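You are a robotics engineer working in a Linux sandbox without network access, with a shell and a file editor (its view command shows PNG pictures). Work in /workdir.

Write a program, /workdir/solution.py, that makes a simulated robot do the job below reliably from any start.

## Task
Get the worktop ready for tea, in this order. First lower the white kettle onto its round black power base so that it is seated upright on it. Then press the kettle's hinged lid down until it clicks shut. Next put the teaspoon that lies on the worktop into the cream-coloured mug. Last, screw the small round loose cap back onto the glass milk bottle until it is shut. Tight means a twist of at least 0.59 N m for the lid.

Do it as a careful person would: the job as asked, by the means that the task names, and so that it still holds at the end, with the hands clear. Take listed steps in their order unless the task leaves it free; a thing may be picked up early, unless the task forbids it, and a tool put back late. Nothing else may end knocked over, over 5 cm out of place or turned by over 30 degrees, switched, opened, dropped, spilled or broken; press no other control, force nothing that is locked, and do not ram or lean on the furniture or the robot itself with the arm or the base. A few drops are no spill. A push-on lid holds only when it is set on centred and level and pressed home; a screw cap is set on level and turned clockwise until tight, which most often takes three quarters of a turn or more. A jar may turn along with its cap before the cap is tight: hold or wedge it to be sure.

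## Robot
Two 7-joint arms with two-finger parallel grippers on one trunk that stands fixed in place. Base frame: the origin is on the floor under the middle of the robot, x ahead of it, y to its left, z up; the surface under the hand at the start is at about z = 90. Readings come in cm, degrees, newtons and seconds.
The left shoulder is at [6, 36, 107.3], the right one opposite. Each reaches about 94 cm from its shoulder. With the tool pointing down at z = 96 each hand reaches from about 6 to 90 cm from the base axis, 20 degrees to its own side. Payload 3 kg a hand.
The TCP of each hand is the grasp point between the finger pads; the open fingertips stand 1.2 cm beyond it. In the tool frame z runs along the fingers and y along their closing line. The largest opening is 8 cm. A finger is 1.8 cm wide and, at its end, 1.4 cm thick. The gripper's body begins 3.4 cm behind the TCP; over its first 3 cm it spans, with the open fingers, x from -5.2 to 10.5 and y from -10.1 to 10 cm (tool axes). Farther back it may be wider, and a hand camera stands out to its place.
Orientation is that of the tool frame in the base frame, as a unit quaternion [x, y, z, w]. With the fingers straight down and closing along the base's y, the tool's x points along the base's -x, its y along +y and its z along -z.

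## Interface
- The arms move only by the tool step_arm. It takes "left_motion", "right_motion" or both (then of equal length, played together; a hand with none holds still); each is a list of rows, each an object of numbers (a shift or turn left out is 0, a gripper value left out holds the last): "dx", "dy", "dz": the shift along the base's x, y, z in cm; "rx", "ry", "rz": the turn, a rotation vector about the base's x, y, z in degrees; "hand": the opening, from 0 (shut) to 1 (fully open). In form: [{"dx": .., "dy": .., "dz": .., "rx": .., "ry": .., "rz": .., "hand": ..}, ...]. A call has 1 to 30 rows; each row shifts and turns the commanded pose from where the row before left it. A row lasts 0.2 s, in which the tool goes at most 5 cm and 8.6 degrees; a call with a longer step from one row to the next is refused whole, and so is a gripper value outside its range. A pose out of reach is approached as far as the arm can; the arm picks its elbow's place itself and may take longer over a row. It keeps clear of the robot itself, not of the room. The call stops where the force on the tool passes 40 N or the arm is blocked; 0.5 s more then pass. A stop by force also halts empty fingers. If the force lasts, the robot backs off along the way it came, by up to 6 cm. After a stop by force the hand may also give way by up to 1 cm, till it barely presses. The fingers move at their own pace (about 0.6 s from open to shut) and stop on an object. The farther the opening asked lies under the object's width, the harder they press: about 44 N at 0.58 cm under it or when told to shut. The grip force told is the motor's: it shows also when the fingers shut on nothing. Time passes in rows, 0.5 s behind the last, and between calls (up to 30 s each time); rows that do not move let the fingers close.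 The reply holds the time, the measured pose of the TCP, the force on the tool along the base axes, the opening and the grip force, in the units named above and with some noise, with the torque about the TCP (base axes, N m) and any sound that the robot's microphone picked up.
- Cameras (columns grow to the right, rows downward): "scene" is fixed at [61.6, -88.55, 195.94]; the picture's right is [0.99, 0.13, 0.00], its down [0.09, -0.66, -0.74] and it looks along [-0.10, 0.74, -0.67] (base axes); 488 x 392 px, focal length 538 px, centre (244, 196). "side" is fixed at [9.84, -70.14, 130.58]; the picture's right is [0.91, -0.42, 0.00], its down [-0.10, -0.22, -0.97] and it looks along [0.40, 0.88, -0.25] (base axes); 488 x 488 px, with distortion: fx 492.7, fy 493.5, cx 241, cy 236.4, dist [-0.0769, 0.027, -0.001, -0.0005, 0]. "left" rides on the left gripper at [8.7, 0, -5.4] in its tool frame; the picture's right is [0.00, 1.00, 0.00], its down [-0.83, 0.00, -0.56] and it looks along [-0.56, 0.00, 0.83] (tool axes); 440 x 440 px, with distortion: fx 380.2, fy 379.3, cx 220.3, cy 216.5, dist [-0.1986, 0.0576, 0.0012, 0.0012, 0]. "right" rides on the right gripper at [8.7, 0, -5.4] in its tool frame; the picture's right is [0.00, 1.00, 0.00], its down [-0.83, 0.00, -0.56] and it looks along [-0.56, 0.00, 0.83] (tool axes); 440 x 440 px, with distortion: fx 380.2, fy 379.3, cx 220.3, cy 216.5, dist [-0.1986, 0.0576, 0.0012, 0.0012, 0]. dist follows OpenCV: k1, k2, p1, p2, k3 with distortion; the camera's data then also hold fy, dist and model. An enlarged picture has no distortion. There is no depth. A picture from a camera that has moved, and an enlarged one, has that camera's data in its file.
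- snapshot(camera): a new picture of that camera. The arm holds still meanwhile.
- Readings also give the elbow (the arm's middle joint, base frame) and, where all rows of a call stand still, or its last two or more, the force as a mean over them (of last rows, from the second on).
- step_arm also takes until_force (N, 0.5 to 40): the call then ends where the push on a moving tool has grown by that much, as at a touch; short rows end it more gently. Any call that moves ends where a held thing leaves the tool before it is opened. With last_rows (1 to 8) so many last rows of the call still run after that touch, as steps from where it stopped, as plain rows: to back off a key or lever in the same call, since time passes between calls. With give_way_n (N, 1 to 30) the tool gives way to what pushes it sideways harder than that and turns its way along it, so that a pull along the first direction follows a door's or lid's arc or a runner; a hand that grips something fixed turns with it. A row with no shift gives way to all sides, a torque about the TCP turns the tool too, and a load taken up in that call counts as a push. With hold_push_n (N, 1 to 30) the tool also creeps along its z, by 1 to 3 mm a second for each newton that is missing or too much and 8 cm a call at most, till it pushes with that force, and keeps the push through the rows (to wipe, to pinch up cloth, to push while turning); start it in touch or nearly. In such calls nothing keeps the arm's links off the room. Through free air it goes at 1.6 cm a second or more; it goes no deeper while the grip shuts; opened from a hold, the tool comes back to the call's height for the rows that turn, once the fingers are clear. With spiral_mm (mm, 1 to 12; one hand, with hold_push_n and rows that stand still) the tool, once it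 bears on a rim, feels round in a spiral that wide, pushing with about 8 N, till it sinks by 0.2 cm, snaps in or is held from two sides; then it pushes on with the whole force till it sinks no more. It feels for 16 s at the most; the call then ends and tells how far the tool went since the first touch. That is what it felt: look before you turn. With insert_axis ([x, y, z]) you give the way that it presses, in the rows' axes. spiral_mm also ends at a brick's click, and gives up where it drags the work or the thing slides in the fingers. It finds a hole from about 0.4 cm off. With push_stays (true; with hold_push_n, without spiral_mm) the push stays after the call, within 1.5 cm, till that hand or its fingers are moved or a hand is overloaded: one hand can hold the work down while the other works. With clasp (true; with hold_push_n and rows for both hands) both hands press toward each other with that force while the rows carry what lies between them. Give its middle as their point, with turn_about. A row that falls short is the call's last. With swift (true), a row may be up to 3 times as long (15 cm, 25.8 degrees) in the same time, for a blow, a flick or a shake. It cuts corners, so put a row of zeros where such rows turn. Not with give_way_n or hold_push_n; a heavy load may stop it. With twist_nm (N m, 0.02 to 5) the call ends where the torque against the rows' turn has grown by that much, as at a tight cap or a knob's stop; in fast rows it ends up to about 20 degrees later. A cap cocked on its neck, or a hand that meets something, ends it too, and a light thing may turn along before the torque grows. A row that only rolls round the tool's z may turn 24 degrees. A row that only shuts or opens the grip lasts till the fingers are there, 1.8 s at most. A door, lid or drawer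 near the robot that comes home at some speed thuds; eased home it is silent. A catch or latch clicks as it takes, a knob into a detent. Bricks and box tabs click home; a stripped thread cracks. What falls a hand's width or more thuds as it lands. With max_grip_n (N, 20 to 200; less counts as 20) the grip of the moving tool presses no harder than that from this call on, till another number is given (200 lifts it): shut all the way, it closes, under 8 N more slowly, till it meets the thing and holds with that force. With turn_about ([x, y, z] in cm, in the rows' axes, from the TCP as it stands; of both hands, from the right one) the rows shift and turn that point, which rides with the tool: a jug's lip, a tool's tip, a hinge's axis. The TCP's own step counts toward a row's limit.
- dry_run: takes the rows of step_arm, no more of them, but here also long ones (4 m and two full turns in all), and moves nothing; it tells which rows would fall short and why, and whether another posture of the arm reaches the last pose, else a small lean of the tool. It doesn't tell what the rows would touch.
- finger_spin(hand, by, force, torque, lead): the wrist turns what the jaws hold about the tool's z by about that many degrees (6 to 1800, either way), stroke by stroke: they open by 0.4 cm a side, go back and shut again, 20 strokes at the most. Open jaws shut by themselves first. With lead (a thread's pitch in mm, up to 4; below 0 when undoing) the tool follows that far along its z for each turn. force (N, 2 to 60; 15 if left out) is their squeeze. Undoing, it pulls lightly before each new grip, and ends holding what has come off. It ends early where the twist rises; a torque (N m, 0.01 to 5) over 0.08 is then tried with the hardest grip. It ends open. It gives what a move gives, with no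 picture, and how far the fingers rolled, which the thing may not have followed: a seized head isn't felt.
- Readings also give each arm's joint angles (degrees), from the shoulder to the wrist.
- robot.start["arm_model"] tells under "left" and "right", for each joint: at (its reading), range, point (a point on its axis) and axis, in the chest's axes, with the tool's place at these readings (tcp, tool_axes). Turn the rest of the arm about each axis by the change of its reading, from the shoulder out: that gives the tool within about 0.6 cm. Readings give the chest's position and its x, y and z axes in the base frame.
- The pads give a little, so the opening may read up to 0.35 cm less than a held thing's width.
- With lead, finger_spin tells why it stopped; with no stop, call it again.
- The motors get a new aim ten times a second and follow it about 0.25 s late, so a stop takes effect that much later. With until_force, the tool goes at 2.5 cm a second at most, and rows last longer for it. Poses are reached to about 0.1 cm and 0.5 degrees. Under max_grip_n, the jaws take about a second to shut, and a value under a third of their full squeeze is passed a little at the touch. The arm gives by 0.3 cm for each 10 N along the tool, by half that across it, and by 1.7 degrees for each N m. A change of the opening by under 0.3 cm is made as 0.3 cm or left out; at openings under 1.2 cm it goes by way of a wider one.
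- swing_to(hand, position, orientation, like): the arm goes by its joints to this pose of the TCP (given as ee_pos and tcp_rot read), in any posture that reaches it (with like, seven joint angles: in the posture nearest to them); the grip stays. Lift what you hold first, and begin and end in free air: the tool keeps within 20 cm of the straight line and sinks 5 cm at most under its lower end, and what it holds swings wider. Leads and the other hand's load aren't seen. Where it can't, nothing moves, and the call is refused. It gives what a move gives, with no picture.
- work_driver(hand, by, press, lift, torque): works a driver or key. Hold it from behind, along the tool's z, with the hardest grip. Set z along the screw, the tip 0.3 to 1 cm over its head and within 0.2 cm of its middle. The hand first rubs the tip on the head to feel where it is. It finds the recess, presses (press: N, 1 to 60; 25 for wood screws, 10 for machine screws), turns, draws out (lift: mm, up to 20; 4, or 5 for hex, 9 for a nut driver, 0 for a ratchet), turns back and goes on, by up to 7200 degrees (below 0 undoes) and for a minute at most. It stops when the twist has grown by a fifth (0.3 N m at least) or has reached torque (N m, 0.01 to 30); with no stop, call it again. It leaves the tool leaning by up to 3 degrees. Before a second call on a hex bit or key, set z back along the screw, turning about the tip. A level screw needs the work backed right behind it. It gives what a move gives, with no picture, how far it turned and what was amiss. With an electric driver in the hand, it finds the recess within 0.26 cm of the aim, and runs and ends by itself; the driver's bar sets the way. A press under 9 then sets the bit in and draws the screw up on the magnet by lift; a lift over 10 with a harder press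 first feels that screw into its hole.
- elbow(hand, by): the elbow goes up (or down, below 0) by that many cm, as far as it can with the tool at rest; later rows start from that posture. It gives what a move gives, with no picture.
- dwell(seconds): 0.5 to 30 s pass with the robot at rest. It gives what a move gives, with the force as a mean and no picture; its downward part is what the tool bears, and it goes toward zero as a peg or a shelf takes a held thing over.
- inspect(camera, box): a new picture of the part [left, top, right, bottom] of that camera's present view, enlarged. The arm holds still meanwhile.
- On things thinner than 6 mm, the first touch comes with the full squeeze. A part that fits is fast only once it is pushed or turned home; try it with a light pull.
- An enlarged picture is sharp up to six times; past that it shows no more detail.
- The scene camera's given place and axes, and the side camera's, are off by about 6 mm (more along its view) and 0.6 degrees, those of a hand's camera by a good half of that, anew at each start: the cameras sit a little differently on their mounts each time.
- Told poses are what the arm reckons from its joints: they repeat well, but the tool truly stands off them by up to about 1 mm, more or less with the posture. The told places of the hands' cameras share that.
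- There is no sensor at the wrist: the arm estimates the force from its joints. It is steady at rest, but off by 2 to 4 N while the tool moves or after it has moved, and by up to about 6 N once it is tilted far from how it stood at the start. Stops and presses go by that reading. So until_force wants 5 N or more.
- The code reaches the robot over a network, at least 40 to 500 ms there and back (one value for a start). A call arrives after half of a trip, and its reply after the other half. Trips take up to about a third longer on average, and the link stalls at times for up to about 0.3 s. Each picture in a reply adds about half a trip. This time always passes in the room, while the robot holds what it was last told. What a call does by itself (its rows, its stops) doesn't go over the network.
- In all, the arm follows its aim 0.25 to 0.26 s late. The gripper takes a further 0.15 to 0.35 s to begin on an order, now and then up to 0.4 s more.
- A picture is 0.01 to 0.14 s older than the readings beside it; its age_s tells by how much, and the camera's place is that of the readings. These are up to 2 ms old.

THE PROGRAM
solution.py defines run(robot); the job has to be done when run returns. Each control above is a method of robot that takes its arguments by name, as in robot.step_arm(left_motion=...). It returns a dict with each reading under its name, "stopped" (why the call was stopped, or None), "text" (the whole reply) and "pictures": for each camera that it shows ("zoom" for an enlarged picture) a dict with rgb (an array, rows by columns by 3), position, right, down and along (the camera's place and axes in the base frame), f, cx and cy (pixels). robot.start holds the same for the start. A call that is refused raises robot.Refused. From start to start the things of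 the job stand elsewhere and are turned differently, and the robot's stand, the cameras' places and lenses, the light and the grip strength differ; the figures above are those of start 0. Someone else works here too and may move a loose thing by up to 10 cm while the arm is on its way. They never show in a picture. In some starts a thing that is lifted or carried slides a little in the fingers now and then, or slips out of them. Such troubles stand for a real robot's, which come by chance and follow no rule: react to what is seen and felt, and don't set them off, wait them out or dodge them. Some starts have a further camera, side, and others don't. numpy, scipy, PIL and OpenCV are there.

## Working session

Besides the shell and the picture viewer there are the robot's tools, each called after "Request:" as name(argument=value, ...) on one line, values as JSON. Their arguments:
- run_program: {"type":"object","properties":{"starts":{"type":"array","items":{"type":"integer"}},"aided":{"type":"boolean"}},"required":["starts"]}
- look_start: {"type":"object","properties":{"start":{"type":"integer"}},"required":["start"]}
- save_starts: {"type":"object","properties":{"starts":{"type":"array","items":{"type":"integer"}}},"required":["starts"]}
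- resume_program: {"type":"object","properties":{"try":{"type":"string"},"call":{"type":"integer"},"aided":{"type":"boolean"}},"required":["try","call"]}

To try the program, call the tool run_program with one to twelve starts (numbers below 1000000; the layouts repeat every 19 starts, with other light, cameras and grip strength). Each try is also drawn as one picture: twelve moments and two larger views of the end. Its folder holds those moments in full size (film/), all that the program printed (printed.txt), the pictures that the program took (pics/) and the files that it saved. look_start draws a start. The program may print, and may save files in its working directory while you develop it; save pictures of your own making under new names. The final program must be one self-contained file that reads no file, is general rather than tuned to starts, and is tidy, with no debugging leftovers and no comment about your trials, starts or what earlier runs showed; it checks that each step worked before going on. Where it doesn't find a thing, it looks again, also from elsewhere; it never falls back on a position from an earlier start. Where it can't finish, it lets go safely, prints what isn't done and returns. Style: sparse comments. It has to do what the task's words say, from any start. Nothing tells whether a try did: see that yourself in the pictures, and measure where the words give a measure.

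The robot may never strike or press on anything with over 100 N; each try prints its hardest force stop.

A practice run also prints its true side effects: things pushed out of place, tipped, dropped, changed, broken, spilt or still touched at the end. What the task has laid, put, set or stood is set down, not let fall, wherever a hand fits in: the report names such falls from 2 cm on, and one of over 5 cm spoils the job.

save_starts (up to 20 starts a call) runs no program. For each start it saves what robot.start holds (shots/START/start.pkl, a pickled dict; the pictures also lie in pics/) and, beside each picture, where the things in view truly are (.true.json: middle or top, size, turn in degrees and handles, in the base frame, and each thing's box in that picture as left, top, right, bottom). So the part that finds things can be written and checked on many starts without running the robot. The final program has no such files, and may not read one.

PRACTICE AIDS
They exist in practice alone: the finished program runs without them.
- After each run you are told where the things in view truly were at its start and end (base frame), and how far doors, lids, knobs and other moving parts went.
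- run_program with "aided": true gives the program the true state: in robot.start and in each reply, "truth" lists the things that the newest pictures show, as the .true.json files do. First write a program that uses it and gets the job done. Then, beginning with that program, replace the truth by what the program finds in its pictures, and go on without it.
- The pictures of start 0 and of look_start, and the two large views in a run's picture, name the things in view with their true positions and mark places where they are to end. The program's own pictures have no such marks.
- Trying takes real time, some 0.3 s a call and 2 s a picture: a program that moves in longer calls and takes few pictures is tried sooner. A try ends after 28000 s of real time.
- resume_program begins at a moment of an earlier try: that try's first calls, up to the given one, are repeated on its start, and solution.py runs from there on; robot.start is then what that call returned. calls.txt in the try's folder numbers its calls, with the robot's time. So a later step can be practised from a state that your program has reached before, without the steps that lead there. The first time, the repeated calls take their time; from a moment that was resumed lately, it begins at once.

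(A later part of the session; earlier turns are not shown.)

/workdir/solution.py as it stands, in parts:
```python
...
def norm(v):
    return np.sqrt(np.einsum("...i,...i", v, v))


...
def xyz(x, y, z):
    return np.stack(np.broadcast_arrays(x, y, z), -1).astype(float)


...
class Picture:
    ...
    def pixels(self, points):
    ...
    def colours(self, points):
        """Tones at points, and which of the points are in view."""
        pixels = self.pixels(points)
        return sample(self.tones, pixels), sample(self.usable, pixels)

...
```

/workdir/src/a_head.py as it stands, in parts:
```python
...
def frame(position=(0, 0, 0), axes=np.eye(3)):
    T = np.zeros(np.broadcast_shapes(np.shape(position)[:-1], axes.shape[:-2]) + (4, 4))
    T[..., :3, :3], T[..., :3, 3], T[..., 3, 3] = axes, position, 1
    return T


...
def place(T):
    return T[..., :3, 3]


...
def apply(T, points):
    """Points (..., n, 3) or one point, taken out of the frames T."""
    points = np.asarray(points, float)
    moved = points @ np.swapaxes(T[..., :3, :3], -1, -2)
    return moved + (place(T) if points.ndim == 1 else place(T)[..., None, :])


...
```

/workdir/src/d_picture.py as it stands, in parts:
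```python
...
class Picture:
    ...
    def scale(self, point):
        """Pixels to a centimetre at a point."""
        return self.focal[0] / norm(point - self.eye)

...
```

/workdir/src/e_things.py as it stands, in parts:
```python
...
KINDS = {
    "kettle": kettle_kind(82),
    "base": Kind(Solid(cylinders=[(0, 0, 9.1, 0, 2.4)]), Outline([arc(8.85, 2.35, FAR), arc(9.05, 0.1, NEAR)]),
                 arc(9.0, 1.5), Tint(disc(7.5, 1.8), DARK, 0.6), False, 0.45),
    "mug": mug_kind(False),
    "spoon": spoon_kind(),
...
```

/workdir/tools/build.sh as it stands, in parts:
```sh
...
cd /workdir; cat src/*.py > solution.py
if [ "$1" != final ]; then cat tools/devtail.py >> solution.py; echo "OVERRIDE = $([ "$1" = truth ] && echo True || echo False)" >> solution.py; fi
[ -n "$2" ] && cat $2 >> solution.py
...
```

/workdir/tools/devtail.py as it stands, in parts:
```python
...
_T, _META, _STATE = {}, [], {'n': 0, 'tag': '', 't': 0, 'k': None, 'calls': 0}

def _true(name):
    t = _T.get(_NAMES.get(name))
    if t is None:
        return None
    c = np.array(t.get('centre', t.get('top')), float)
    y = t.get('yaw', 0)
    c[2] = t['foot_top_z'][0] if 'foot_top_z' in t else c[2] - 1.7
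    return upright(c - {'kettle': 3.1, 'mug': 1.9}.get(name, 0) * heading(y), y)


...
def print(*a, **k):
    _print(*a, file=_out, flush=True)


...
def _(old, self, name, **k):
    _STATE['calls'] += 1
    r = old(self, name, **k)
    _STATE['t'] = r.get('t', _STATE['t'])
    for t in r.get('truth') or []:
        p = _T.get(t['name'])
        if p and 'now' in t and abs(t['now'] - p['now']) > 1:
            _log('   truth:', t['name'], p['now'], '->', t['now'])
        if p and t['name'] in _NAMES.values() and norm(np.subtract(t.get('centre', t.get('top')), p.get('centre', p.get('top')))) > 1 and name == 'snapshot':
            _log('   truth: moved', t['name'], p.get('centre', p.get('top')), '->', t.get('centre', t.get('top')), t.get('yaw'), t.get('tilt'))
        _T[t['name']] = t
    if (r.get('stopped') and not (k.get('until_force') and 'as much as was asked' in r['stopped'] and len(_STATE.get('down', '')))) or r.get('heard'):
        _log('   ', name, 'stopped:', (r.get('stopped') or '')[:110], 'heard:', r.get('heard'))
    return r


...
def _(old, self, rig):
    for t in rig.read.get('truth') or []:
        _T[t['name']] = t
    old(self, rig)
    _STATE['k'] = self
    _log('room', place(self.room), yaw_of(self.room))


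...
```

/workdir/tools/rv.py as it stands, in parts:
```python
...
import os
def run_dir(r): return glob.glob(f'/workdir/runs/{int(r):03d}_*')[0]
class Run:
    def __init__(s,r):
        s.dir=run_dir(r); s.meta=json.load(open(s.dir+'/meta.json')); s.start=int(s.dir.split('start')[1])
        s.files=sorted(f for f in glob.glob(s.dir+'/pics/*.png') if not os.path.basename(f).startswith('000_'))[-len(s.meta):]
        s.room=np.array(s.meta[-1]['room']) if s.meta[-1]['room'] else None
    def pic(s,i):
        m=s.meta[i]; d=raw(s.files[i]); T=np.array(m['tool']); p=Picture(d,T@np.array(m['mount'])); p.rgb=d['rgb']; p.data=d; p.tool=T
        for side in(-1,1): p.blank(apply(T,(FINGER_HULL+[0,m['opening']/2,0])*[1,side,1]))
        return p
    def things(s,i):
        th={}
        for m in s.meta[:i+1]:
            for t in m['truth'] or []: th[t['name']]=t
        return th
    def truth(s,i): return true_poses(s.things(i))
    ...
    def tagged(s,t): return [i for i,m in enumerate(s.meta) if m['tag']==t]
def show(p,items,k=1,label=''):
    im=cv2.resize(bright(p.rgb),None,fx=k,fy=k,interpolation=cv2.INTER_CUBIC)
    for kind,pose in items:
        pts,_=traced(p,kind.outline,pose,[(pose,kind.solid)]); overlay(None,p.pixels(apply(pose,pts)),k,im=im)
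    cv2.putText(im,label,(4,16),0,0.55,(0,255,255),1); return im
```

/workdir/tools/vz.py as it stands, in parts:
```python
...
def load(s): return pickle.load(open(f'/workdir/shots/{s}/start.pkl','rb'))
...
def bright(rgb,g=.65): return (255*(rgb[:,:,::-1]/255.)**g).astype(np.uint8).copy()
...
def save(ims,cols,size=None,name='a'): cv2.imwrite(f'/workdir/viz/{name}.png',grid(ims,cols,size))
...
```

```bash
cd /workdir; ls runs/018_start4/pics | head -30; ls runs/018_start4/pics | wc -l; ls runs/018_start4; python3 - <<'E'
import sys; sys.path.insert(0,'tools')
from rv import *
for s in (1,4,5):
    m=json.load(open(f'runs/018_start{s}/meta.json')); last=None
    for i,x in enumerate(m):
        for t in x['truth'] or []:
            if t['name']=='teaspoon':
                k=(t['centre'],t.get('yaw'),t.get('tilt'))
                if k!=last: print(s,i,x['t'],x['tag'],k,t.get('foot_top_z'))
                last=k
E
```

```text
000_left.json
000_left.png
000_right.json
000_right.png
000_scene.json
000_scene.png
000_side.json
000_side.png
002_left.json
002_left.png
004_right.json
004_right.png
008_left.json
008_left.png
011_left.json
011_left.png
015_left.json
015_left.png
018_right.json
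018_right.png
022_right.json
022_right.png
029_left.json
029_left.png
033_left.json
033_left.png
041_left.json
041_left.png
055_left.json
055_left.png
116
calls.txt
film
film.png
log.txt
meta.json
pics
printed.txt
solution.py
1 0 1.5  ([47.6, -24.5, 90.7], 154.0, 0) [90.0, 91.4]
1 27 270.0 survey ([46.5, -31.1, 90.7], 162.0, 18) [89.6, 91.9]
1 35 321.6  ([46.5, -31.1, 90.7], 163.0, 16) [89.6, 91.9]
1 36 328.5 confirm mug ([62.7, 3.1, 109.4], -136.0, 75) [102.4, 116.4]
1 37 337.7 survey ([31.6, -57.5, 135.6], 142.0, 36) [130.9, 140.2]
1 38 340.7 survey ([31.5, -57.5, 135.6], 142.0, 36) [130.9, 140.2]
1 39 343.3 survey ([31.6, -57.5, 135.6], 142.0, 36) [130.9, 140.2]
1 40 346.9 survey ([31.5, -57.5, 135.6], 142.0, 36) [130.9, 140.2]
1 41 350.5 survey ([35.4, -28.1, 131.9], 173.0, 12) [129.8, 134.1]
1 42 365.6 locate mug ([31.6, -57.5, 135.5], 143.0, 37) [130.8, 140.2]
1 43 371.6 locate spoon ([27.9, -29.8, 143.0], -154.0, 34) [138.9, 147.0]
1 44 381.0 confirm spoon ([44.4, -61.4, 0.7], 106.0, 18) [-0.4, 1.9]
4 0 1.7  ([39.8, -8.1, 90.7], -150.0, 0) [90.0, 91.4]
4 20 202.1 survey ([39.5, -16.0, 90.7], -146.0, 18) [89.6, 91.9]
4 28 263.6  ([39.5, -16.0, 90.7], -144.0, 16) [89.6, 91.9]
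4 29 272.5 confirm mug ([47.3, 7.3, 108.9], -63.0, 100) [101.9, 116.0]
4 30 285.2 survey ([46.9, 8.2, 97.0], -62.0, 102) [90.1, 103.9]
4 38 365.3 survey ([47.2, 7.4, 96.5], -61.0, 57) [90.2, 102.8]
5 0 1.6  ([56.7, 21.1, 90.7], 107.0, 0) [90.0, 91.4]
5 22 235.6  ([56.7, 21.1, 90.7], 107.0, 2) [89.9, 91.5]
5 23 250.6 survey ([57.0, 19.2, 90.7], 105.0, 0) [90.0, 91.4]
5 31 303.1  ([57.0, 19.2, 90.7], 104.0, 2) [89.9, 91.5]
5 32 311.7 confirm mug ([43.1, 41.5, 109.2], 97.0, 72) [102.3, 116.0]
5 33 325.3  ([43.2, 40.6, 96.9], 98.0, 64) [90.3, 103.5]
```

View /workdir/runs/018_start4/film/03_86s.png

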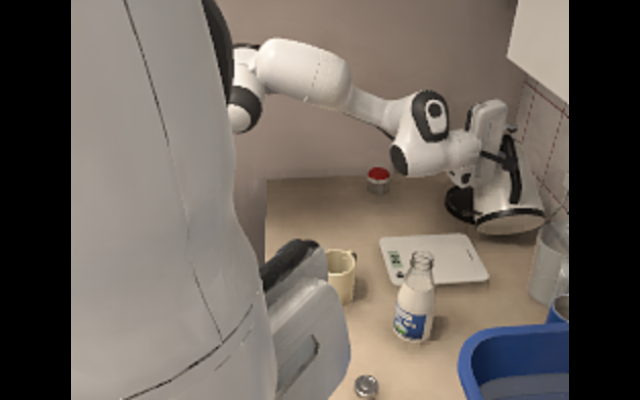

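```bash
cd /workdir; cp solution.py old/sol_018.py; cat src/a_head.py > solution.py; cat >> solution.py <<'E'

np.set_printoptions(precision=2, suppress=True, linewidth=200)
def run(robot):
    def rep(r, tag):
        T = frame(r['left_ee_pos'], Rotation.from_quat(r['left_tcp_rot']).as_matrix())
        k = [t for t in r['truth'] if t['name'] == 'kettle'][0]
        print(tag, r['t'], place(T), 'rel', apply(inv(T), np.array(k['centre'])), k['centre'], k.get('yaw'), k.get('tilt'), 'w', r['left_gripper_width'], r['left_finger_force'], 'F', r['left_force'], 'M', r['left_wrist_torque'], r.get('stopped'), r.get('heard'))
    rep(robot.start, 'start')
    print([t for t in robot.start['truth'] if t['name'] == 'kettle'])
    for i in range(4):
        rep(robot.step_arm(left_motion=[{'dz': 0.65}] * 3), 'up')
    for i in range(12):
        rep(robot.step_arm(left_motion=[{'dx': 0.5, 'rz': -1.5}, {'dx': 1.0, 'rz': -3}, {'dx': 0.5, 'rz': -1.5}]), 'go')
    for i in range(4):
        rep(robot.dwell(seconds=1), 'wait')
E
```

```text
(no output)
```

Request:
resume_program(try="018_start4", call=35, aided=true)

```text
start 4: the program ran to its end; ended at 94 s after 20 calls; force stops 0; side effects: kettle tipped; kettle is still touched; picture: runs/019_start4/film.png
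truly, at the start (base frame, cm): kettle middle [43.1, 32.4, 99.8], turned 38.0 degrees; kettle base top [89.4, 36.2, 91.7], turned -23.0 degrees; kettle lid middle [44.7, 33.8, 115.6], turned to 81.8 degrees (shut 0.0, open 82.0); teaspoon middle [39.8, -8.1, 90.7], turned -150.0 degrees; mug middle [48.3, 7.7, 94.7], turned 50.0 degrees; glass milk bottle middle [61.2, -4.5, 99.4], turned -58.0 degrees; dial middle [64.0, 48.0, 94.8], turned to 0.0 degrees (shut 0.0, open 355.0); kettle switch middle [50.9, 26.4, 92.2], turned to 0.0 degrees (shut 0.0, open 14.0); kitchen timer middle [64.0, 48.0, 91.7], turned -75.0 degrees
truly, at the end (base frame, cm): kettle middle [71.7, 37.0, 104.9], turned -47.0 degrees; kettle base top [89.4, 36.2, 91.7], turned -23.0 degrees; kettle lid middle [64.4, 42.4, 110.1], turned to -0.0 degrees (shut 0.0, open 82.0); teaspoon middle [39.8, -8.1, 90.7], turned -150.0 degrees; mug middle [48.3, 7.7, 94.7], turned 50.0 degrees; glass milk bottle middle [61.2, -4.5, 99.4], turned -58.0 degrees; kettle switch middle [71.2, 25.4, 100.0], turned to -0.0 degrees (shut 0.0, open 14.0); dial middle [64.0, 48.0, 94.8], turned to 0.0 degrees (shut 0.0, open 355.0); kitchen timer middle [64.0, 48.0, 91.7], turned -75.0 degrees; kettle base middle [89.4, 36.2, 91.1], turned -3.0 degrees; kitchen scale middle [70.5, 15.0, 90.9], turned -90.0 degrees; kettle base plug middle [103.8, 21.0, 107.0], turned -90.0 degrees; kettle base cord middle [100.7, 32.2, 93.5]; kitchen scale tare button middle [61.9, 9.5, 91.9], slid to -0.0 (shut 0.0, open 0.2); measuring jug middle [93.0, 2.0, 97.2], turned -120.0 degrees
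truly, parts that move: kettle lid turns from 0 (shut) to 82 (open) degrees: 81.8 at the start, -0 to 81.8 on the way, -0 at the end; dial turns from 0 (shut) to 355 (open) degrees: 0 at the start, 0 to 0 on the way, 0 at the end; kettle switch turns from 0 (shut) to 14 (open) degrees: 0 at the start, 0 to 0 on the way, -0 at the end; left crockery cupboard door turns from 0 (shut) to 108 (open) degrees: 0 at the start, 0 to 0 on the way, 0 at the end; kitchen scale tare button slides from 0 (shut) to 2 (open) mm: -0 at the start, -0 to -0 on the way, -0 at the end
5.8 ] rel [-5.4   8.28  1.9 ] [43.2, 32.6, 107.5] 38.0 1 w 2.53 46.4 F [-2.6, -1.8, -10.8] M [0.6, -0.14, -0.19] None None
go 73.7 [ 49.73  35.93 115.81] rel [-5.38  8.23  1.91] [44.8, 33.0, 107.6] 32.0 1 w 2.53 45.9 F [-2.3, -2.8, -8.4] M [0.29, -0.32, -0.19] None None
go 75.0 [ 51.73  35.95 115.83] rel [-5.34  8.21  1.89] [46.6, 33.6, 107.6] 26.0 1 w 2.53 46.1 F [-3.5, -1.9, -10.5] M [0.5, -0.23, -0.18] None None
go 76.2 [ 53.72  35.91 115.8 ] rel [-5.37  8.21  1.92] [48.3, 34.1, 107.6] 20.0 1 w 2.53 46.2 F [-2.3, -2.0, -9.4] M [0.4, -0.35, -0.15] None None
go 77.5 [ 55.77  35.95 115.81] rel [-5.38  8.22  1.89] [50.2, 34.7, 107.6] 14.0 1 w 2.53 46.2 F [-4.0, -1.2, -10.1] M [0.47, -0.32, -0.31] None None
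go 79.0 [ 57.78  35.99 115.75] rel [-5.44  8.19  1.91] [52.0, 35.3, 107.6] 8.0 1 w 2.53 46.2 F [-4.8, -0.6, -10.8] M [0.5, -0.34, -0.3] None None
go 80.2 [ 59.7   35.95 115.76] rel [-5.34  8.29  1.88] [54.0, 35.9, 107.5] 2.0 1 w 2.53 46.0 F [-4.6, -2.3, -10.9] M [0.4, -0.34, -0.3] None None
go 81.5 [ 61.68  36.02 115.82] rel [-5.35  8.24  1.92] [56.0, 36.6, 107.6] -4.0 1 w 2.53 46.2 F [-4.9, -2.4, -8.9] M [0.11, -0.46, -0.31] None None
go 82.7 [ 63.7   35.95 115.76] rel [-5.35  8.19  1.88] [58.1, 37.1, 107.6] -10.0 1 w 2.53 46.5 F [-3.5, -2.8, -9.6] M [0.12, -0.39, -0.14] None None
go 84.0 [ 65.82  35.82 115.65] rel [-0.15 10.74  1.04] [65.7, 36.8, 104.9] -29.0 46 w 2.68 22.0 F [-3.7, -4.9, -1.4] M [0.47, 0.2, -0.25] None None
go 85.2 [ 67.67  35.98 115.62] rel [-0.19 10.82  1.02] [67.5, 37.0, 104.8] -35.0 45 w 2.67 46.1 F [-2.9, -3.5, -5.5] M [0.36, 0.19, -0.01] None click
go 86.5 [ 69.72  35.93 115.59] rel [-0.16 10.79  1.04] [69.7, 37.0, 104.8] -41.0 45 w 2.67 46.5 F [-4.0, -3.9, -3.1] M [0.08, 0.08, -0.09] None None
go 87.7 [ 71.72  36.02 115.68] rel [-0.23 10.78  0.99] [71.7, 37.0, 104.9] -47.0 45 w 2.67 46.5 F [-3.2, -3.9, -4.9] M [0.23, -0.05, 0.1] None None
wait 89.4 [ 71.7   35.99 115.68] rel [-0.22 10.78  1.03] [71.7, 37.0, 104.9] -47.0 45 w 2.67 46.2 F [-3.2, -4.0, -4.8] M [0.23, -0.05, 0.1] None None
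wait 91.0 [ 71.7   35.99 115.68] rel [-0.22 10.78  1.03] [71.7, 37.0, 104.9] -47.0 45 w 2.67 45.8 F [-3.2, -4.0, -4.8] M [0.24, -0.04, 0.11] None None
wait 92.7 [ 71.7   35.99 115.69] rel [-0.22 10.79  1.03] [71.7, 37.0, 104.9] -47.0 45 w 2.67 46.1 F [-3.3, -4.0, -4.7] M [0.21, -0.04, 0.1] None None
wait 94.3 [ 71.7   35.99 115.69] rel [-0.22 10.79  1.02] [71.7, 37.0, 104.9] -47.0 45 w 2.67 46.2 F [-3.2, -4.2, -4.7] M [0.2, -0.04, 0.09] None None
```

```bash
cd /workdir; python3 - <<'E'
import sys; sys.path.insert(0,'tools')
from rv import *
for s in range(1,11):
    m=json.load(open(f'runs/018_start{s}/meta.json')); last={}
    print('==',s)
    for i,x in enumerate(m):
        for t in x['truth'] or []:
            n=t['name']
            if n in ('teaspoon','lid','glass milk bottle','kettle base') or (n=='mug' and t['yaw']!=-120 and t['yaw']!=-75):
                c=np.array(t.get('centre',t.get('top'))); k=np.r_[c,t.get('tilt') or 0]
                if n in last and np.abs(k-last[n]).max()>0.6 and n!='kettle base': print('  ',i,x['t'],x['tag'],n,c,t.get('yaw'),t.get('tilt'),'tool',place(np.array(x['tool'])))
                last[n]=k
E
grep -h "carry kettle" runs/018_start*/log.txt | cut -c1-170
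```

```text
== 1
   27 270.0 survey teaspoon [ 46.5 -31.1  90.7] 162.0 18 tool [ 39.15  40.4  133.63]
   35 321.6  teaspoon [ 46.5 -31.1  90.7] 163.0 16 tool [ 49.78 -32.09  91.61]
   36 328.5 confirm mug teaspoon [ 62.7   3.1 109.4] -136.0 75 tool [ 62.76   3.13 112.86]
   37 337.7 survey teaspoon [ 31.6 -57.5 135.6] 142.0 36 tool [ 44.4   38.62 135.29]
   41 350.5 survey teaspoon [ 35.4 -28.1 131.9] 173.0 12 tool [ 38.59 -28.77 133.42]
   42 365.6 locate mug teaspoon [ 31.6 -57.5 135.5] 143.0 37 tool [ 60.1    7.12 122.16]
   43 371.6 locate spoon teaspoon [ 27.9 -29.8 143. ] -154.0 34 tool [ 30.3  -28.58 145.18]
   44 381.0 confirm spoon teaspoon [ 44.4 -61.4   0.7] 106.0 18 tool [ 31.15 -28.28 148.42]
   53 473.5 confirm bottle glass milk bottle [44.4 13.  99.4] -172.0 0 tool [34.85 14.56 97.44]
   56 500.1 confirm bottle lid [ 44.4  13.1 114.1] 70.0 0 tool [ 44.39  13.06 114.79]
   58 503.9  lid [ 44.4  13.  111.1] 70.0 0 tool [ 44.39  12.97 111.83]
   59 547.0  lid [ 44.5  13.  108.6] 166.0 0 tool [ 44.25  12.93 115.08]
== 2
   22 218.3  teaspoon [42.9  2.  90.7] -35.0 4 tool [40.33  3.89 91.46]
   23 225.3 confirm mug teaspoon [ 38.1  19.  109.6] -54.0 74 tool [ 38.01  18.98 112.45]
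   24 238.3  teaspoon [37.7 20.1 97. ] -60.0 65 tool [ 40.16  16.02 107.04]
   33 316.6 confirm bottle glass milk bottle [38.1 -1.9 99.4] 96.0 0 tool [28.66 -3.52 97.55]
   36 352.6 confirm bottle lid [ 38.1  -2.  113.8] 109.0 0 tool [ 38.08  -1.9  114.77]
   38 356.3  lid [ 38.   -1.9 110.9] 109.0 0 tool [ 38.02  -1.8  111.87]
   39 394.6  lid [ 38.   -1.9 108.6] -156.0 0 tool [ 37.78  -2.07 115.07]
== 3
   23 256.3 confirm mug teaspoon [ 55.7  12.8 109.2] -71.0 73 tool [ 55.65  13.03 113.04]
   24 270.4  teaspoon [55.4 13.7 96.9] -69.0 64 tool [ 56.69  10.26 108.77]
   33 372.8 confirm bottle glass milk bottle [43.6  0.  99.4] -54.0 0 tool [34.19 -2.18 97.48]
   36 404.8 confirm bottle lid [ 43.5  -0.1 114.1] 21.0 0 tool [ 43.59  -0.07 114.82]
   38 409.9  lid [ 43.7   0.1 111.1] 21.0 0 tool [ 43.68   0.09 111.8 ]
   39 451.6  lid [ 43.6   0.1 108.6] 115.0 0 tool [ 43.39   0.24 114.94]
== 4
   20 202.1 survey teaspoon [ 39.5 -16.   90.7] -146.0 18 tool [ 40.91  32.46 127.54]
   28 263.6  teaspoon [ 39.5 -16.   90.7] -144.0 16 tool [ 42.21 -14.12  91.59]
   29 272.5 confirm mug teaspoon [ 47.3   7.3 108.9] -63.0 100 tool [ 47.04   7.05 112.61]
   30 285.2 survey teaspoon [46.9  8.2 97. ] -62.0 102 tool [ 43.11  37.06 129.49]
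   38 365.3 survey teaspoon [47.2  7.4 96.5] -61.0 57 tool [ 33.7   38.28 137.87]
   46 454.9 confirm bottle glass milk bottle [40.5 -3.9 99.4] -63.0 0 tool [31.16 -3.73 97.67]
   49 488.5 confirm bottle lid [ 40.6  -3.9 113.9] 119.0 0 tool [ 40.53  -3.88 114.79]
   51 492.7  lid [ 40.4  -3.9 110.9] 119.0 0 tool [ 40.37  -3.9  111.8 ]
   52 529.3  lid [ 40.5  -3.8 108.6] -144.0 0 tool [ 40.43  -3.9  115.27]
== 5
   22 235.6  teaspoon [56.7 21.1 90.7] 107.0 2 tool [57.75 17.62 91.56]
   23 250.6 survey teaspoon [57.  19.2 90.7] 105.0 0 tool [ 17.32  70.84 128.67]
   31 303.1  teaspoon [57.  19.2 90.7] 104.0 2 tool [57.94 15.59 91.57]
   32 311.7 confirm mug teaspoon [ 43.1  41.5 109.2] 97.0 72 tool [ 43.13  41.2  112.97]
   33 325.3  teaspoon [43.2 40.6 96.9] 98.0 64 tool [ 42.68  44.07 108.68]
   42 420.7 confirm bottle glass milk bottle [66.2 13.4 99.4] 59.0 0 tool [57.21 16.56 97.74]
   55 548.5 confirm bottle lid [ 66.2  13.5 113.9] 31.0 0 tool [ 66.23  13.44 114.79]
   57 553.1  lid [ 66.2  13.4 110.9] 31.0 0 tool [ 66.17  13.37 111.81]
   58 591.1  glass milk bottle [66.2 13.4 99.4] 56.0 1 tool [ 66.18  13.34 115.09]
   58 591.1  lid [ 66.2  13.6 108.6] 129.0 1 tool [ 66.18  13.34 115.09]
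   59 613.5 confirm bottle glass milk bottle [66.2 13.3 99.4] 56.0 0 tool [ 61.81  20.18 109.98]
   59 613.5 confirm bottle lid [ 66.2  13.3 108.6] 128.0 0 tool [ 61.81  20.18 109.98]
== 6
   22 261.0  teaspoon [ 43.7 -10.   90.7] -157.0 3 tool [47.07 -8.57 91.6 ]
   23 271.0 confirm mug teaspoon [ 54.4  10.  109.1] -128.0 71 tool [ 54.63  10.33 112.86]
   24 286.2  teaspoon [54.9 10.6 96.9] -128.0 63 tool [ 53.04   8.11 108.84]
   33 386.3 confirm bottle glass milk bottle [54.9 21.8 99.4] -154.0 0 tool [46.73 26.79 97.67]
   36 418.9 confirm bottle lid [ 54.9  21.8 114. ] 36.0 0 tool [ 54.91  21.76 114.83]
   38 424.2  lid [ 54.9  21.8 111. ] 36.0 0 tool [ 54.93  21.76 111.79]
   39 491.2  lid [ 54.9  21.8 108.6] 133.0 0 tool [ 54.75  21.46 115.21]
== 7
   20 197.2  teaspoon [ 61.8 -24.2  90.7] -166.0 2 tool [ 64.94 -23.44  91.34]
   21 209.1 confirm mug teaspoon [ 48.4  -0.8 109.1] -85.0 71 tool [ 48.34  -0.41 112.41]
   22 223.6  teaspoon [48.1  0.2 96.8] -85.0 63 tool [ 48.69  -4.19 106.69]
   33 324.2 confirm bottle lid [ 74.5  -8.1 114.1] 20.0 0 tool [ 74.55  -8.14 114.83]
   35 329.7  lid [ 74.6  -8.1 111. ] 20.0 0 tool [ 74.65  -8.15 111.79]
   36 374.5  lid [ 74.6  -8.1 108.6] 120.0 0 tool [ 74.63  -8.12 114.97]
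== 8
   23 235.7 confirm mug teaspoon [ 40.7   7.5 109.2] 48.0 73 tool [ 40.53   7.33 112.89]
   24 248.7  teaspoon [40.1  6.8 96.8] 50.0 63 tool [ 42.54   9.6  108.47]
   33 334.8 confirm bottle glass milk bottle [61.7  0.6 99.4] -95.0 0 tool [60.61 10.14 97.08]
   36 365.4 confirm bottle lid [ 61.7   0.6 114. ] 110.0 0 tool [ 61.75   0.63 114.78]
   38 369.3  lid [ 61.7   0.5 111. ] 110.0 0 tool [ 61.73   0.58 111.8 ]
   39 407.3  lid [ 61.7   0.7 108.6] -149.0 0 tool [ 61.79   0.54 114.95]
== 9
   11 133.5 locate kettle lid [100.   51.  167.7] -90.0 0 tool [ 74.31  47.69 131.42]
   17 177.7 locate mug lid [ 55.  -12.   90.6] -90.0 0 tool [ 51.94  10.91 122.49]
   20 212.3  teaspoon [43.4  5.7 90.7] -69.0 5 tool [41.84  9.81 91.61]
   21 223.0 confirm mug teaspoon [ 55.1   9.4 109.2] -116.0 73 tool [ 55.21   9.92 113.65]
   22 239.0  teaspoon [55.4 10.3 96.9] -117.0 63 tool [ 54.07   7.59 109.76]
   31 341.5 confirm bottle glass milk bottle [43.4  2.2 99.4] -7.0 0 tool [33.76  3.09 97.42]
   34 375.0 confirm bottle lid [ 43.4   2.3 114.1] 40.0 0 tool [ 43.4    2.17 114.82]
   36 381.4  lid [ 43.4   2.1 111.1] 40.0 0 tool [ 43.39   1.95 111.84]
   37 430.8  lid [ 43.3   2.1 108.6] 126.0 0 tool [ 43.27   2.12 114.95]
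== 10
   21 193.3 confirm mug teaspoon [ 52.3   6.8 109.1] 42.0 71 tool [ 52.08   6.54 112.79]
   22 206.3  teaspoon [51.7  6.3 96.9] 42.0 64 tool [ 54.27   8.48 108.64]
   31 285.9 confirm bottle glass milk bottle [46.2 -3.4 99.4] 175.0 0 tool [38.55 -9.17 97.45]
   34 315.8 confirm bottle lid [ 46.2  -3.5 114. ] 20.0 0 tool [ 46.18  -3.46 114.75]
   36 319.5  lid [ 46.1  -3.4 111.1] 20.0 0 tool [ 46.16  -3.34 111.88]
   37 357.0  lid [ 46.2  -3.4 108.6] 115.0 0 tool [ 46.16  -3.38 115.12]
[ 82.0 #45 p14] carry kettle left from [53.24 28.75 90.  ] yaw [100. -62.] to [57.46 41.95 90.  ] lift 3.2 grasp z [ 0.33  0.08 -0.94] [ 0.    6.05 17.9 ]
[134.9 #60 p16] carry kettle left from [57.54 42.24 90.  ] yaw [-62. -87.] to [97.9 49.1 91.7] lift 3.8 grasp z [-0.5   0.86  0.  ] [ 9.  0. 18.]
[ 44.9 #28 p9] carry kettle left from [51.29 42.8  90.  ] yaw [-165.  172.] to [98.5 28.9 91.6] lift 3.8 grasp z [-0.39 -0.92  0.  ] [ 9.  0. 18.]
[ 48.4 #30 p9] carry kettle left from [39.4  32.84 90.  ] yaw [  3. -32.] to [46.05 39.02 90.  ] lift 2.2 grasp z [ 0.27 -0.08 -0.96] [ 0.   -6.05 17.9 ]
[ 98.6 #45 p11] carry kettle left from [45.77 38.94 90.  ] yaw [-32. -88.] to [92.  57.  91.7] lift 3.8 grasp z [-0.47  0.88  0.  ] [ 9.  0. 18.]
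[ 55.2 #29 p9] carry kettle left from [51.37 30.33 90.  ] yaw [ 82. -62.] to [49.27 35.98 90.  ] lift 2.2 grasp z [ 0.32  0.08 -0.95] [ 0.    6.05 17.9 ]
[112.4 #46 p11] carry kettle left from [49.24 36.24 90.  ] yaw [-62. -82.] to [90.4 42.6 91.7] lift 3.8 grasp z [-0.41  0.91  0.  ] [ 9.  0. 18.]
[ 45.7 #27 p9] carry kettle left from [40.66 30.49 90.  ] yaw [ 38. -93.] to [89.4 36.2 91.7] lift 7.8 grasp z [-0.31  0.95  0.  ] [ 9.  0. 18.]
[ 55.5 #33 p9] carry kettle left from [15.39 74.83 90.  ] yaw [130. -75.] to [12.52 72.26 90.  ] lift 3.2 grasp z [ 0.28  0.08 -0.96] [ 0.    6.05 17.9 ]
[106.5 #49 p11] carry kettle left from [12.6  72.29 90.  ] yaw [ -75. -146.] to [57.  98.2 91.7] lift 3.8 grasp z [-0.61 -0.79  0.  ] [ 9.  0. 18.]
[ 52.5 #27 p9] carry kettle left from [45.94 38.41 90.  ] yaw [-27. -80.] to [47.83 31.   90.  ] lift 3.2 grasp z [ 0.28  0.08 -0.96] [ 0.    6.05 17.9 ]
[105.2 #42 p11] carry kettle left from [48.02 31.16 90.  ] yaw [-81. -93.] to [94.9 40.  91.7] lift 7.8 grasp z [-0.53  0.85  0.  ] [ 9.  0. 18.]
[ 53.2 #28 p9] carry kettle left from [53.79 22.62 90.  ] yaw [-176. -168.] to [98.9 45.3 91.7] lift 3.8 grasp z [-0.62 -0.78  0.  ] [ 9.  0. 18.]
[ 47.5 #28 p9] carry kettle left from [47.71 35.24 90.  ] yaw [117.   3.] to [52.79 39.45 90.  ] lift 2.2 grasp z [ 0.31  0.08 -0.95] [ 0.    6.05 17.9 ]
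[103.4 #46 p11] carry kettle left from [54.01 45.38 90.  ] yaw [  4. -84.] to [96.7 46.1 91.5] lift 3.8 grasp z [-0.33  0.94  0.  ] [ 9.  0. 18.]
[ 63.5 #31 p9] carry kettle left from [45.25 51.3  90.  ] yaw [-91. 179.] to [98.3 44.5 91.7] lift 3.8 grasp z [-0.48 -0.88  0.  ] [ 9.  0. 18.]
```

```bash
cd /workdir; python3 - <<'E'
import re,glob,collections
import numpy as np
R=collections.defaultdict(list)
for s in range(1,11):
    for l in open(f'runs/018_start{s}/log.txt'):
        m=re.search(r'p(\d+)\] (find|confirm) (\w+) (-?[\d.]+) (FAILED; expected )?(err|at) \[([^\]]*)\]( yaw (\S+))?',l)
        if m:
            e=np.array(m[7].split(),float); R[m[2],m[3]].append((s,int(m[1]),float(m[4]),np.hypot(*e[:2]) if m[6]=='err' else -1,float(m[9] or 0),bool(m[5])))
for k,v in sorted(R.items()):
    good=[x for x in v if x[3]<1.0 and abs(x[4])<8 and not x[5]]; bad=[x for x in v if x not in good]
    sc=np.array([x[2] for x in good]); er=np.array([x[3] for x in good])
    print(k,len(good),'score',np.percentile(sc,[0,10,50]).round(2),'err',np.percentile(er,[50,90,100]).round(2))
    print('     bad',' '.join('s%dp%d:%.2f/%.1f/%.0f%s'%(*x[:5],'F'*x[5]) for x in bad))
E
grep -B12 -A3 "TROUBLE there" runs/018_start5/log.txt | grep -v find| cut -c1-160; grep -A8 "carry kettle" runs/018_start8/log.txt | cut -c1-160 | head -12
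```

```text
('confirm', 'bottle') 35 score [0.3  0.35 0.45] err [0.14 0.31 0.76]
     bad s2p37:0.23/0.1/0F s6p34:0.27/0.1/-0F s8p34:0.14/0.0/0F s10p39:0.27/0.0/0F
('confirm', 'cap') 10 score [0.43 0.45 0.54] err [0.14 0.28 0.3 ]
     bad s1p58:0.14/0.1/-0F s2p35:0.40/0.0/0F s4p48:0.30/0.0/0F s4p51:0.35/0.0/0F s5p54:0.29/0.0/0F s6p35:0.36/0.0/0F s6p38:0.13/0.0/0F s7p32:0.34/0.0/0F s7p35:0.40/0.0/0F s8p35:0.16/0.0/0F s10p33:0.39/0.0/0F
('confirm', 'kettle') 23 score [0.4  0.42 0.55] err [0.39 0.89 0.97]
     bad s4p11:-0.02/7.4/19F s8p13:0.30/0.4/-2F s10p11:0.25/0.1/-1F
[419.5 #209 p42] reach right n 1 score 1.8 [ 67.  43.  -8.  90. -90.  78. -47.] off 0.2
[420.7 #211 p43] confirm bottle 0.45 err [0.3  0.11 0.  ] yaw -0.0 tilt 0
[427.1 #213 p43] grip right 6.96 43.2 [65.66 13.61 97.37]
[431.4 #215 p43] reach left n 1 score 4.0 [  9.   1.  -7. 130.   0.  49. -58.] off 2.4
[432.7 #217 p43]    truth: moved mug [81.3, 64.4, 94.7] -> [41.2, 43.1, 94.7] 157.0 0
[432.7 #217 p43]    truth: moved mug [41.2, 43.1, 94.7] -> [81.3, 64.4, 94.7] -75.0 0
[432.7 #217 p44] confirm cap 0.58 err [-0.16  0.23  0.  ] yaw 0.0 tilt 0
[440.3 #220 p44] grip left 4.27 43.0 [58.04 34.06 91.46]
[441.5 #222 p44]    truth: moved mug [81.3, 64.4, 94.7] -> [41.2, 43.1, 94.7] 157.0 0
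[441.5 #222 p44]    truth: moved mug [41.2, 43.1, 94.7] -> [81.3, 64.4, 94.7] -75.0 0
[447.5 #225 p45] reach left n 1 score 4.0 [  9.   1.  -7. 130.   0.  49. -58.] off 1.7
[453.6 #227 p45] set_down left 0.02 [-0.9, -0.3, 1.1] [0.01, -0.24, -0.02] 4.27
[462.4 #231 p45] TROUBLE there is no free way for the left arm
TROUBLE cap_bottle there is no free way for the left arm
[477.6 #239 p45] reach left n 102 score 9.3 [ 18. -46. -41. 107. -26. 131.  40.] off 3.7
[481.7 #242 p46] reach left n 88 score 7.5 [ 17. -15. -57.  84.  -6. 100.  46.] off 0.9
[ 47.5 #28 p9] carry kettle left from [47.71 35.24 90.  ] yaw [117.   3.] to [52.79 39.45 90.  ] lift 2.2 grasp z [ 0.31  0.08 -0.95] [ 0.    6.05 17.9 ]
[ 72.3 #31 p9] reach left n 37 score 11.1 [-71. -59.  58. 123.  28. 100.  88.] off 2.3
[ 73.4 #33 p10] confirm kettle 0.40 err [ 0.54 -0.03  0.  ] yaw 3.1 tilt 0
[ 80.2 #35 p10] grip left 0.3 45.0 [ 42.41  32.52 107.95]
[ 94.4 #39 p10] set_down left 0.02 [-1.2, 1.6, -5.1] [0.17, 0.39, 0.13] 0.3
[102.3 #44 p10] reach left n 290 score 7.3 [-49. -22.  49.  93. -16. 102. -83.] off 3.4
[103.4 #46 p11] find kettle 0.48 err [-0.1   0.12  0.  ] yaw 0.5 tilt 0
[103.4 #46 p11] carry kettle left from [54.01 45.38 90.  ] yaw [  4. -84.] to [96.7 46.1 91.5] lift 3.8 grasp z [-0.33  0.94  0.  ] [ 9.  0. 18.]
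[115.3 #50 p11] reach left n 235 score 6.2 [   2.   46.   25.   74.  -80.  135. -141.] off 2.6
[116.3 #52 p12] confirm kettle 0.62 err [-0.27  0.31  0.  ] yaw -0.6 tilt 0
[123.1 #54 p12] grip left 2.55 44.6 [ 62.99  45.99 107.92]
[138.0 #58 p12] set_down left 0.53 [1.3, 4.1, -5.1] [-0.53, 0.14, -0.27] 2.55Traceback (most recent call last):
  File "<stdin>", line 12, in <module>
    return _quantile_unchecked(
        a, q, axis, out, overwrite_input, method, keepdims, weights)
    return _ureduce(a,
                    func=_quantile_ureduce_func,
    ...<5 lines>...
                    overwrite_input=overwrite_input,
                    method=method)
    r = func(a, **kwargs)
    result = _quantile(arr,
                       quantiles=q,
    ...<2 lines>...
                       out=out,
                       weights=wgt)
    slices_having_nans = np.isnan(arr[-1, ...])
                                  ~~~^^^^^^^^^
IndexError: index -1 is out of bounds for axis 0 with size 0
```

```bash
cd /workdir; python3 - <<'E'
import re,glob,collections,json
import numpy as np
m=json.load(open('runs/018_start9/meta.json'))
seen=set()
for x in m:
    for t in x['truth'] or []:
        k=(t['name'],str(t.get('size')))
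        if t['name'] in('mug','lid','teaspoon','kettle base','glass milk bottle') and (k not in seen) and len([1 for a in seen if a[0]==t['name']])<2: seen.add(k); print(t)
R=collections.defaultdict(list)
for s in range(1,11):
    for l in open(f'runs/018_start{s}/log.txt'):
        m=re.search(r'p(\d+)\] (find|confirm) (\w+) (-?[\d.]+) (FAILED; expected )?(err|at) \[([^\]]*)\]( yaw (\S+))?',l)
        if m:
            e=np.array(m[7].split(),float); R[m[2],m[3]].append((s,int(m[1]),float(m[4]),np.hypot(*e[:2]) if m[6]=='err' else -1,float(m[9] or 0),bool(m[5])))
for k,v in sorted(R.items()):
    if k[1]=='mug': continue
    good=[x for x in v if x[3]<1.0 and abs(x[4])<8 and not x[5]]; bad=[x for x in v if x not in good]
    sc=np.array([x[2] for x in good]); er=np.array([x[3] for x in good])
    print(k,len(good),'score',np.percentile(sc,[0,10,50]).round(2),'err',np.percentile(er,[50,90,100]).round(2))
    if k[0]=='find':print('     bad',' '.join('s%dp%d:%.2f/%.1f/%.0f%s'%(*x[:5],'F'*x[5]) for x in bad))
E
```

```text
{'name': 'kettle base', 'top': [98.3, 44.5, 91.7], 'size': [2.0, 2.0], 'yaw': -139.0}
{'name': 'teaspoon', 'centre': [43.4, 5.7, 90.7], 'size': [14.0, 2.9, 1.4], 'yaw': -69.0, 'tilt': 0, 'foot_top_z': [90.0, 91.4], 'handles': [[42.7, 7.5, 90.7]]}
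{'name': 'mug', 'centre': [55.8, 10.2, 94.7], 'size': [11.6, 7.8, 9.5], 'yaw': 50.0, 'tilt': 0, 'foot_top_z': [90.0, 99.5], 'handles': [[59.2, 14.3, 95.5]]}
{'name': 'glass milk bottle', 'centre': [67.4, -1.3, 99.4], 'size': [7.2, 7.2, 18.8], 'yaw': -1.0, 'tilt': 0, 'foot_top_z': [90.0, 108.8]}
{'name': 'lid', 'centre': [55.0, -12.0, 90.6], 'size': [4.4, 4.4, 1.2], 'yaw': -90.0, 'tilt': 0, 'foot_top_z': [90.0, 91.2]}
{'name': 'kettle base', 'centre': [98.3, 44.5, 91.1], 'size': [17.9, 17.9, 2.3], 'yaw': -119.0, 'tilt': 0, 'foot_top_z': [90.0, 92.3]}
{'name': 'lid', 'centre': [100.0, 51.0, 167.7], 'size': [10.0, 10.0, 2.5], 'yaw': -90.0, 'tilt': 0, 'foot_top_z': [166.4, 169.0]}
('confirm', 'bottle') 35 score [0.3  0.35 0.45] err [0.14 0.31 0.76]
('confirm', 'cap') 10 score [0.43 0.45 0.54] err [0.14 0.28 0.3 ]
('confirm', 'kettle') 23 score [0.4  0.42 0.55] err [0.39 0.89 0.97]
('confirm', 'spoon') 11 score [0.41 0.41 0.43] err [0.32 0.38 0.48]
('find', 'base') 21 score [0.36 0.39 0.59] err [0.23 0.54 0.87]
     bad 
('find', 'basin') 37 score [0.31 0.38 0.48] err [-1. -1. -1.]
     bad 
('find', 'bottle') 46 score [0.25 0.39 0.44] err [0.19 0.36 0.68]
     bad s1p32:0.42/64.6/0 s1p42:0.06/52.8/0
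('find', 'cap') 47 score [0.31 0.44 0.55] err [0.21 0.42 0.65]
     bad s9p17:0.50/77.5/0
('find', 'kettle') 36 score [0.3  0.4  0.52] err [0.21 0.36 0.7 ]
     bad s4p12:0.20/7.7/20
('find', 'scale') 37 score [0.64 0.74 0.8 ] err [-1. -1. -1.]
     bad 
('find', 'spoon') 5 score [0.41 0.41 0.51] err [0.24 0.31 0.32]
     bad s1p7:0.45/60.9/28 s1p12:0.45/18.2/118 s1p24:0.46/47.1/-59 s1p26:0.45/15.7/-68 s1p32:0.45/67.3/-163 s1p34:0.38/18.4/-72 s1p42:0.59/69.8/-171 s1p44:0.39/12.1/174 s1p50:0.47/70.0/168 s2p7:0.47/42.5/-148 s2p19:0.47/41.2/38 s2p21:0.35/13.3/-50 s3p7:0.51/43.7/56 s3p19:0.49/9.9/146 s4p7:0.45/42.2/-25 s4p17:0.51/18.0/61 s4p19:0.27/8.0/58 s4p25:0.47/10.4/59 s4p35:0.55/18.0/-30 s4p37:0.37/16.6/150 s4p43:0.54/56.1/-26 s5p7:0.58/62.0/-61 s5p19:0.52/30.2/31 s5p21:0.38/19.2/-147 s5p28:0.53/61.6/-64 s6p7:0.48/16.7/71 s6p19:0.50/7.9/70 s6p21:0.27/6.7/69 s7p7:0.54/19.5/77 s7p17:0.47/52.9/168 s8p7:0.52/59.7/-5 s8p19:0.50/46.0/95 s8p21:0.29/12.7/-84 s9p7:0.50/36.6/-106 s9p17:0.61/68.6/164 s10p7:0.55/40.8/-84 s10p17:0.61/25.7/-170 s10p19:0.46/17.1/7
('find', 'timer') 37 score [0.59 0.7  0.75] err [0.21 0.38 0.47]
     bad 
```

```bash
cd /workdir; cp old/sol_018.py solution.py; cat tools/core.py; python3 - <<'E'
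import re
s=open('tools/rv.py').read()
s=s.replace("def run_dir(r): return glob.glob(f'/workdir/runs/{int(r):03d}_*')[0]","def run_dir(r,s=None): return glob.glob(f'/workdir/runs/{int(r):03d}_start{\"*\" if s is None else s}')[0]")
s=s.replace("def __init__(s,r):\n        s.dir=run_dir(r)","def __init__(s,r,st=None):\n        s.dir=run_dir(r,st)")
s=s.replace("for t in m['truth'] or []: th[t['name']]=t","for t in m['truth'] or []:\n                if wanted(t,s.room): th[t['name']]=t")
s+='''def wanted(t,room):
    if t['name']=='lid': return t['size'][0]<6
    if t['name']=='mug': return norm(apply(inv(room),np.array(t['centre']))[:2]-[-16.4,-68.6])>4
    return True
'''
open('tools/rv.py','w').write(s)
s=open('tools/devtail.py').read()
s=s.replace("""    for t in r.get('truth') or []:
        p = _T""","""    for t in filter(_wanted, r.get('truth') or []):
        p = _T""").replace("""    for t in rig.read.get('truth') or []:
        _T[t['name']] = t
    old(self, rig)""","""    old(self, rig)
    _STATE['k'] = self
    for t in filter(_wanted, rig.robot.start.get('truth') or []):
        _T[t['name']] = t""").replace("def _true(name):","""def _wanted(t):
    if t['name'] == 'lid':
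        return t['size'][0] < 6
    if t['name'] == 'mug':
        return bool(_STATE['k']) and norm(apply(inv(_STATE['k'].room), np.array(t['centre']))[:2] - [-16.4, -68.6]) > 5
    return True


def _true(name):""")
open('tools/devtail.py','w').write(s)
E
cat > /tmp/v1.py <<'E'
import sys; sys.path.insert(0,'/workdir/tools')
from rv import *
ims=[]
for s in range(1,11):
    R=Run(18,s); idx=[i for i in range(2,7)]; row=[]
    for i in idx+R.tagged('locate spoon')[:1]+R.tagged('confirm spoon')[:1]:
        p=R.pic(i); T=R.truth(i).get('spoon'); 
        if T is None: continue
        if p.colours(apply(T,np.array([[5.,0,1],[-5,0,0]])))[1].min()<1 and i<7: continue
        U,V=np.meshgrid(np.arange(-10,10,.1),np.arange(-4,4,.1)); m=p.pixels(apply(T,xyz(U,V,0.8))).astype(np.float32)
        row.append(bright(cv2.remap(p.rgb,m,None,cv2.INTER_CUBIC),.8))
    row=row[:-2][:3]+[np.zeros((80,200,3),np.uint8)]*(5-len(row))+row[-2:]
    ims+=row
save(ims,5)
E
python3 /tmp/v1.py
```

```text
import glob
for _f in sorted(glob.glob('/workdir/src/*.py')):
    exec(compile(open(_f).read(),_f,'exec'),globals())
```

View /workdir/viz/a.png

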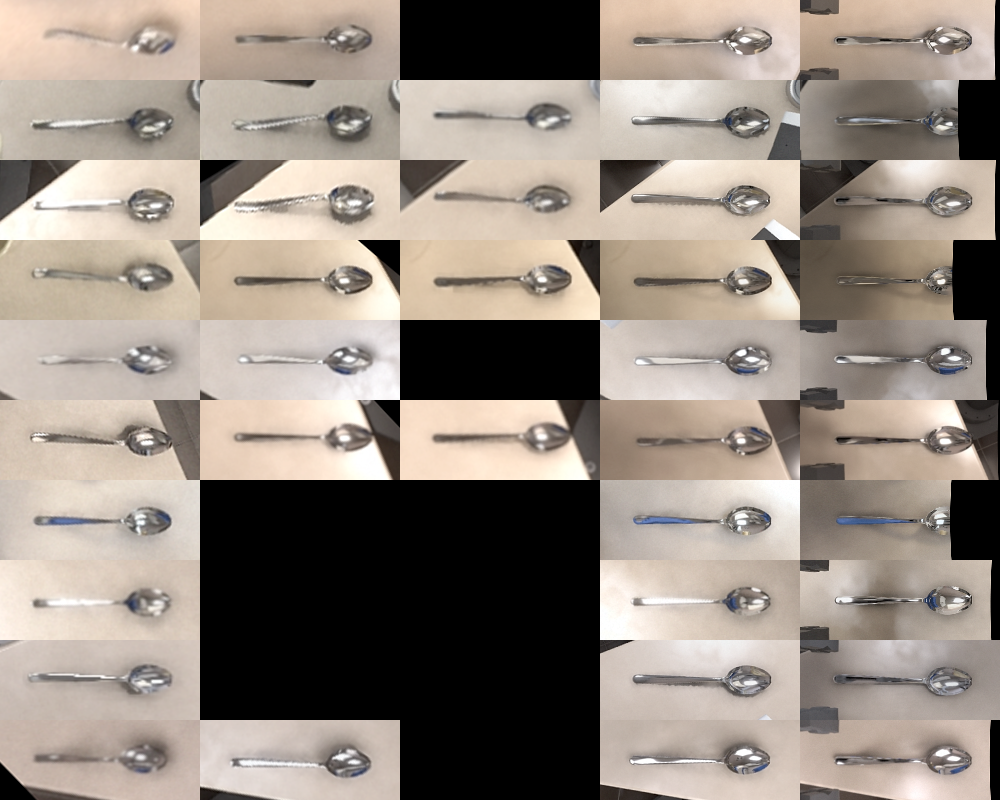

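```bash
cd /workdir; cat > /tmp/v2.py <<'E'
import sys; sys.path.insert(0,'/workdir/tools')
from rv import *
ims=[]
for a in sys.argv[1:]:
    s,i,n=a.split(':'); R=Run(18,int(s)); i=int(i)-1; p=R.pic(i); T=R.truth(i)[n]
    k=KINDS[n]; im=show(p,[(k,T)],2,''); c=p.pixels(apply(T,k.key[:,:3].mean(0)*[1,1,1 if n!='bottle' else .6]))*2
    r=int(np.clip(p.scale(place(T))*2*{'cap':4,'bottle':13,'kettle':20}[n],60,440)); c=np.clip(c,r,880-r).astype(int)
    im=cv2.resize(im[c[1]-r:c[1]+r,c[0]-r:c[0]+r],(300,300),interpolation=cv2.INTER_AREA); cv2.putText(im,a,(4,16),0,0.5,(0,255,255),1); ims.append(im)
save(ims,4)
E
python3 /tmp/v2.py 1:58:cap 6:38:cap 8:35:cap 5:54:cap 4:48:cap 7:35:cap 2:37:bottle 6:34:bottle 8:34:bottle 10:39:bottle 8:13:kettle 10:11:kettle 4:10:kettle 8:10:kettle 1:15:kettle 8:12:kettle
```

```text
(no output)
```

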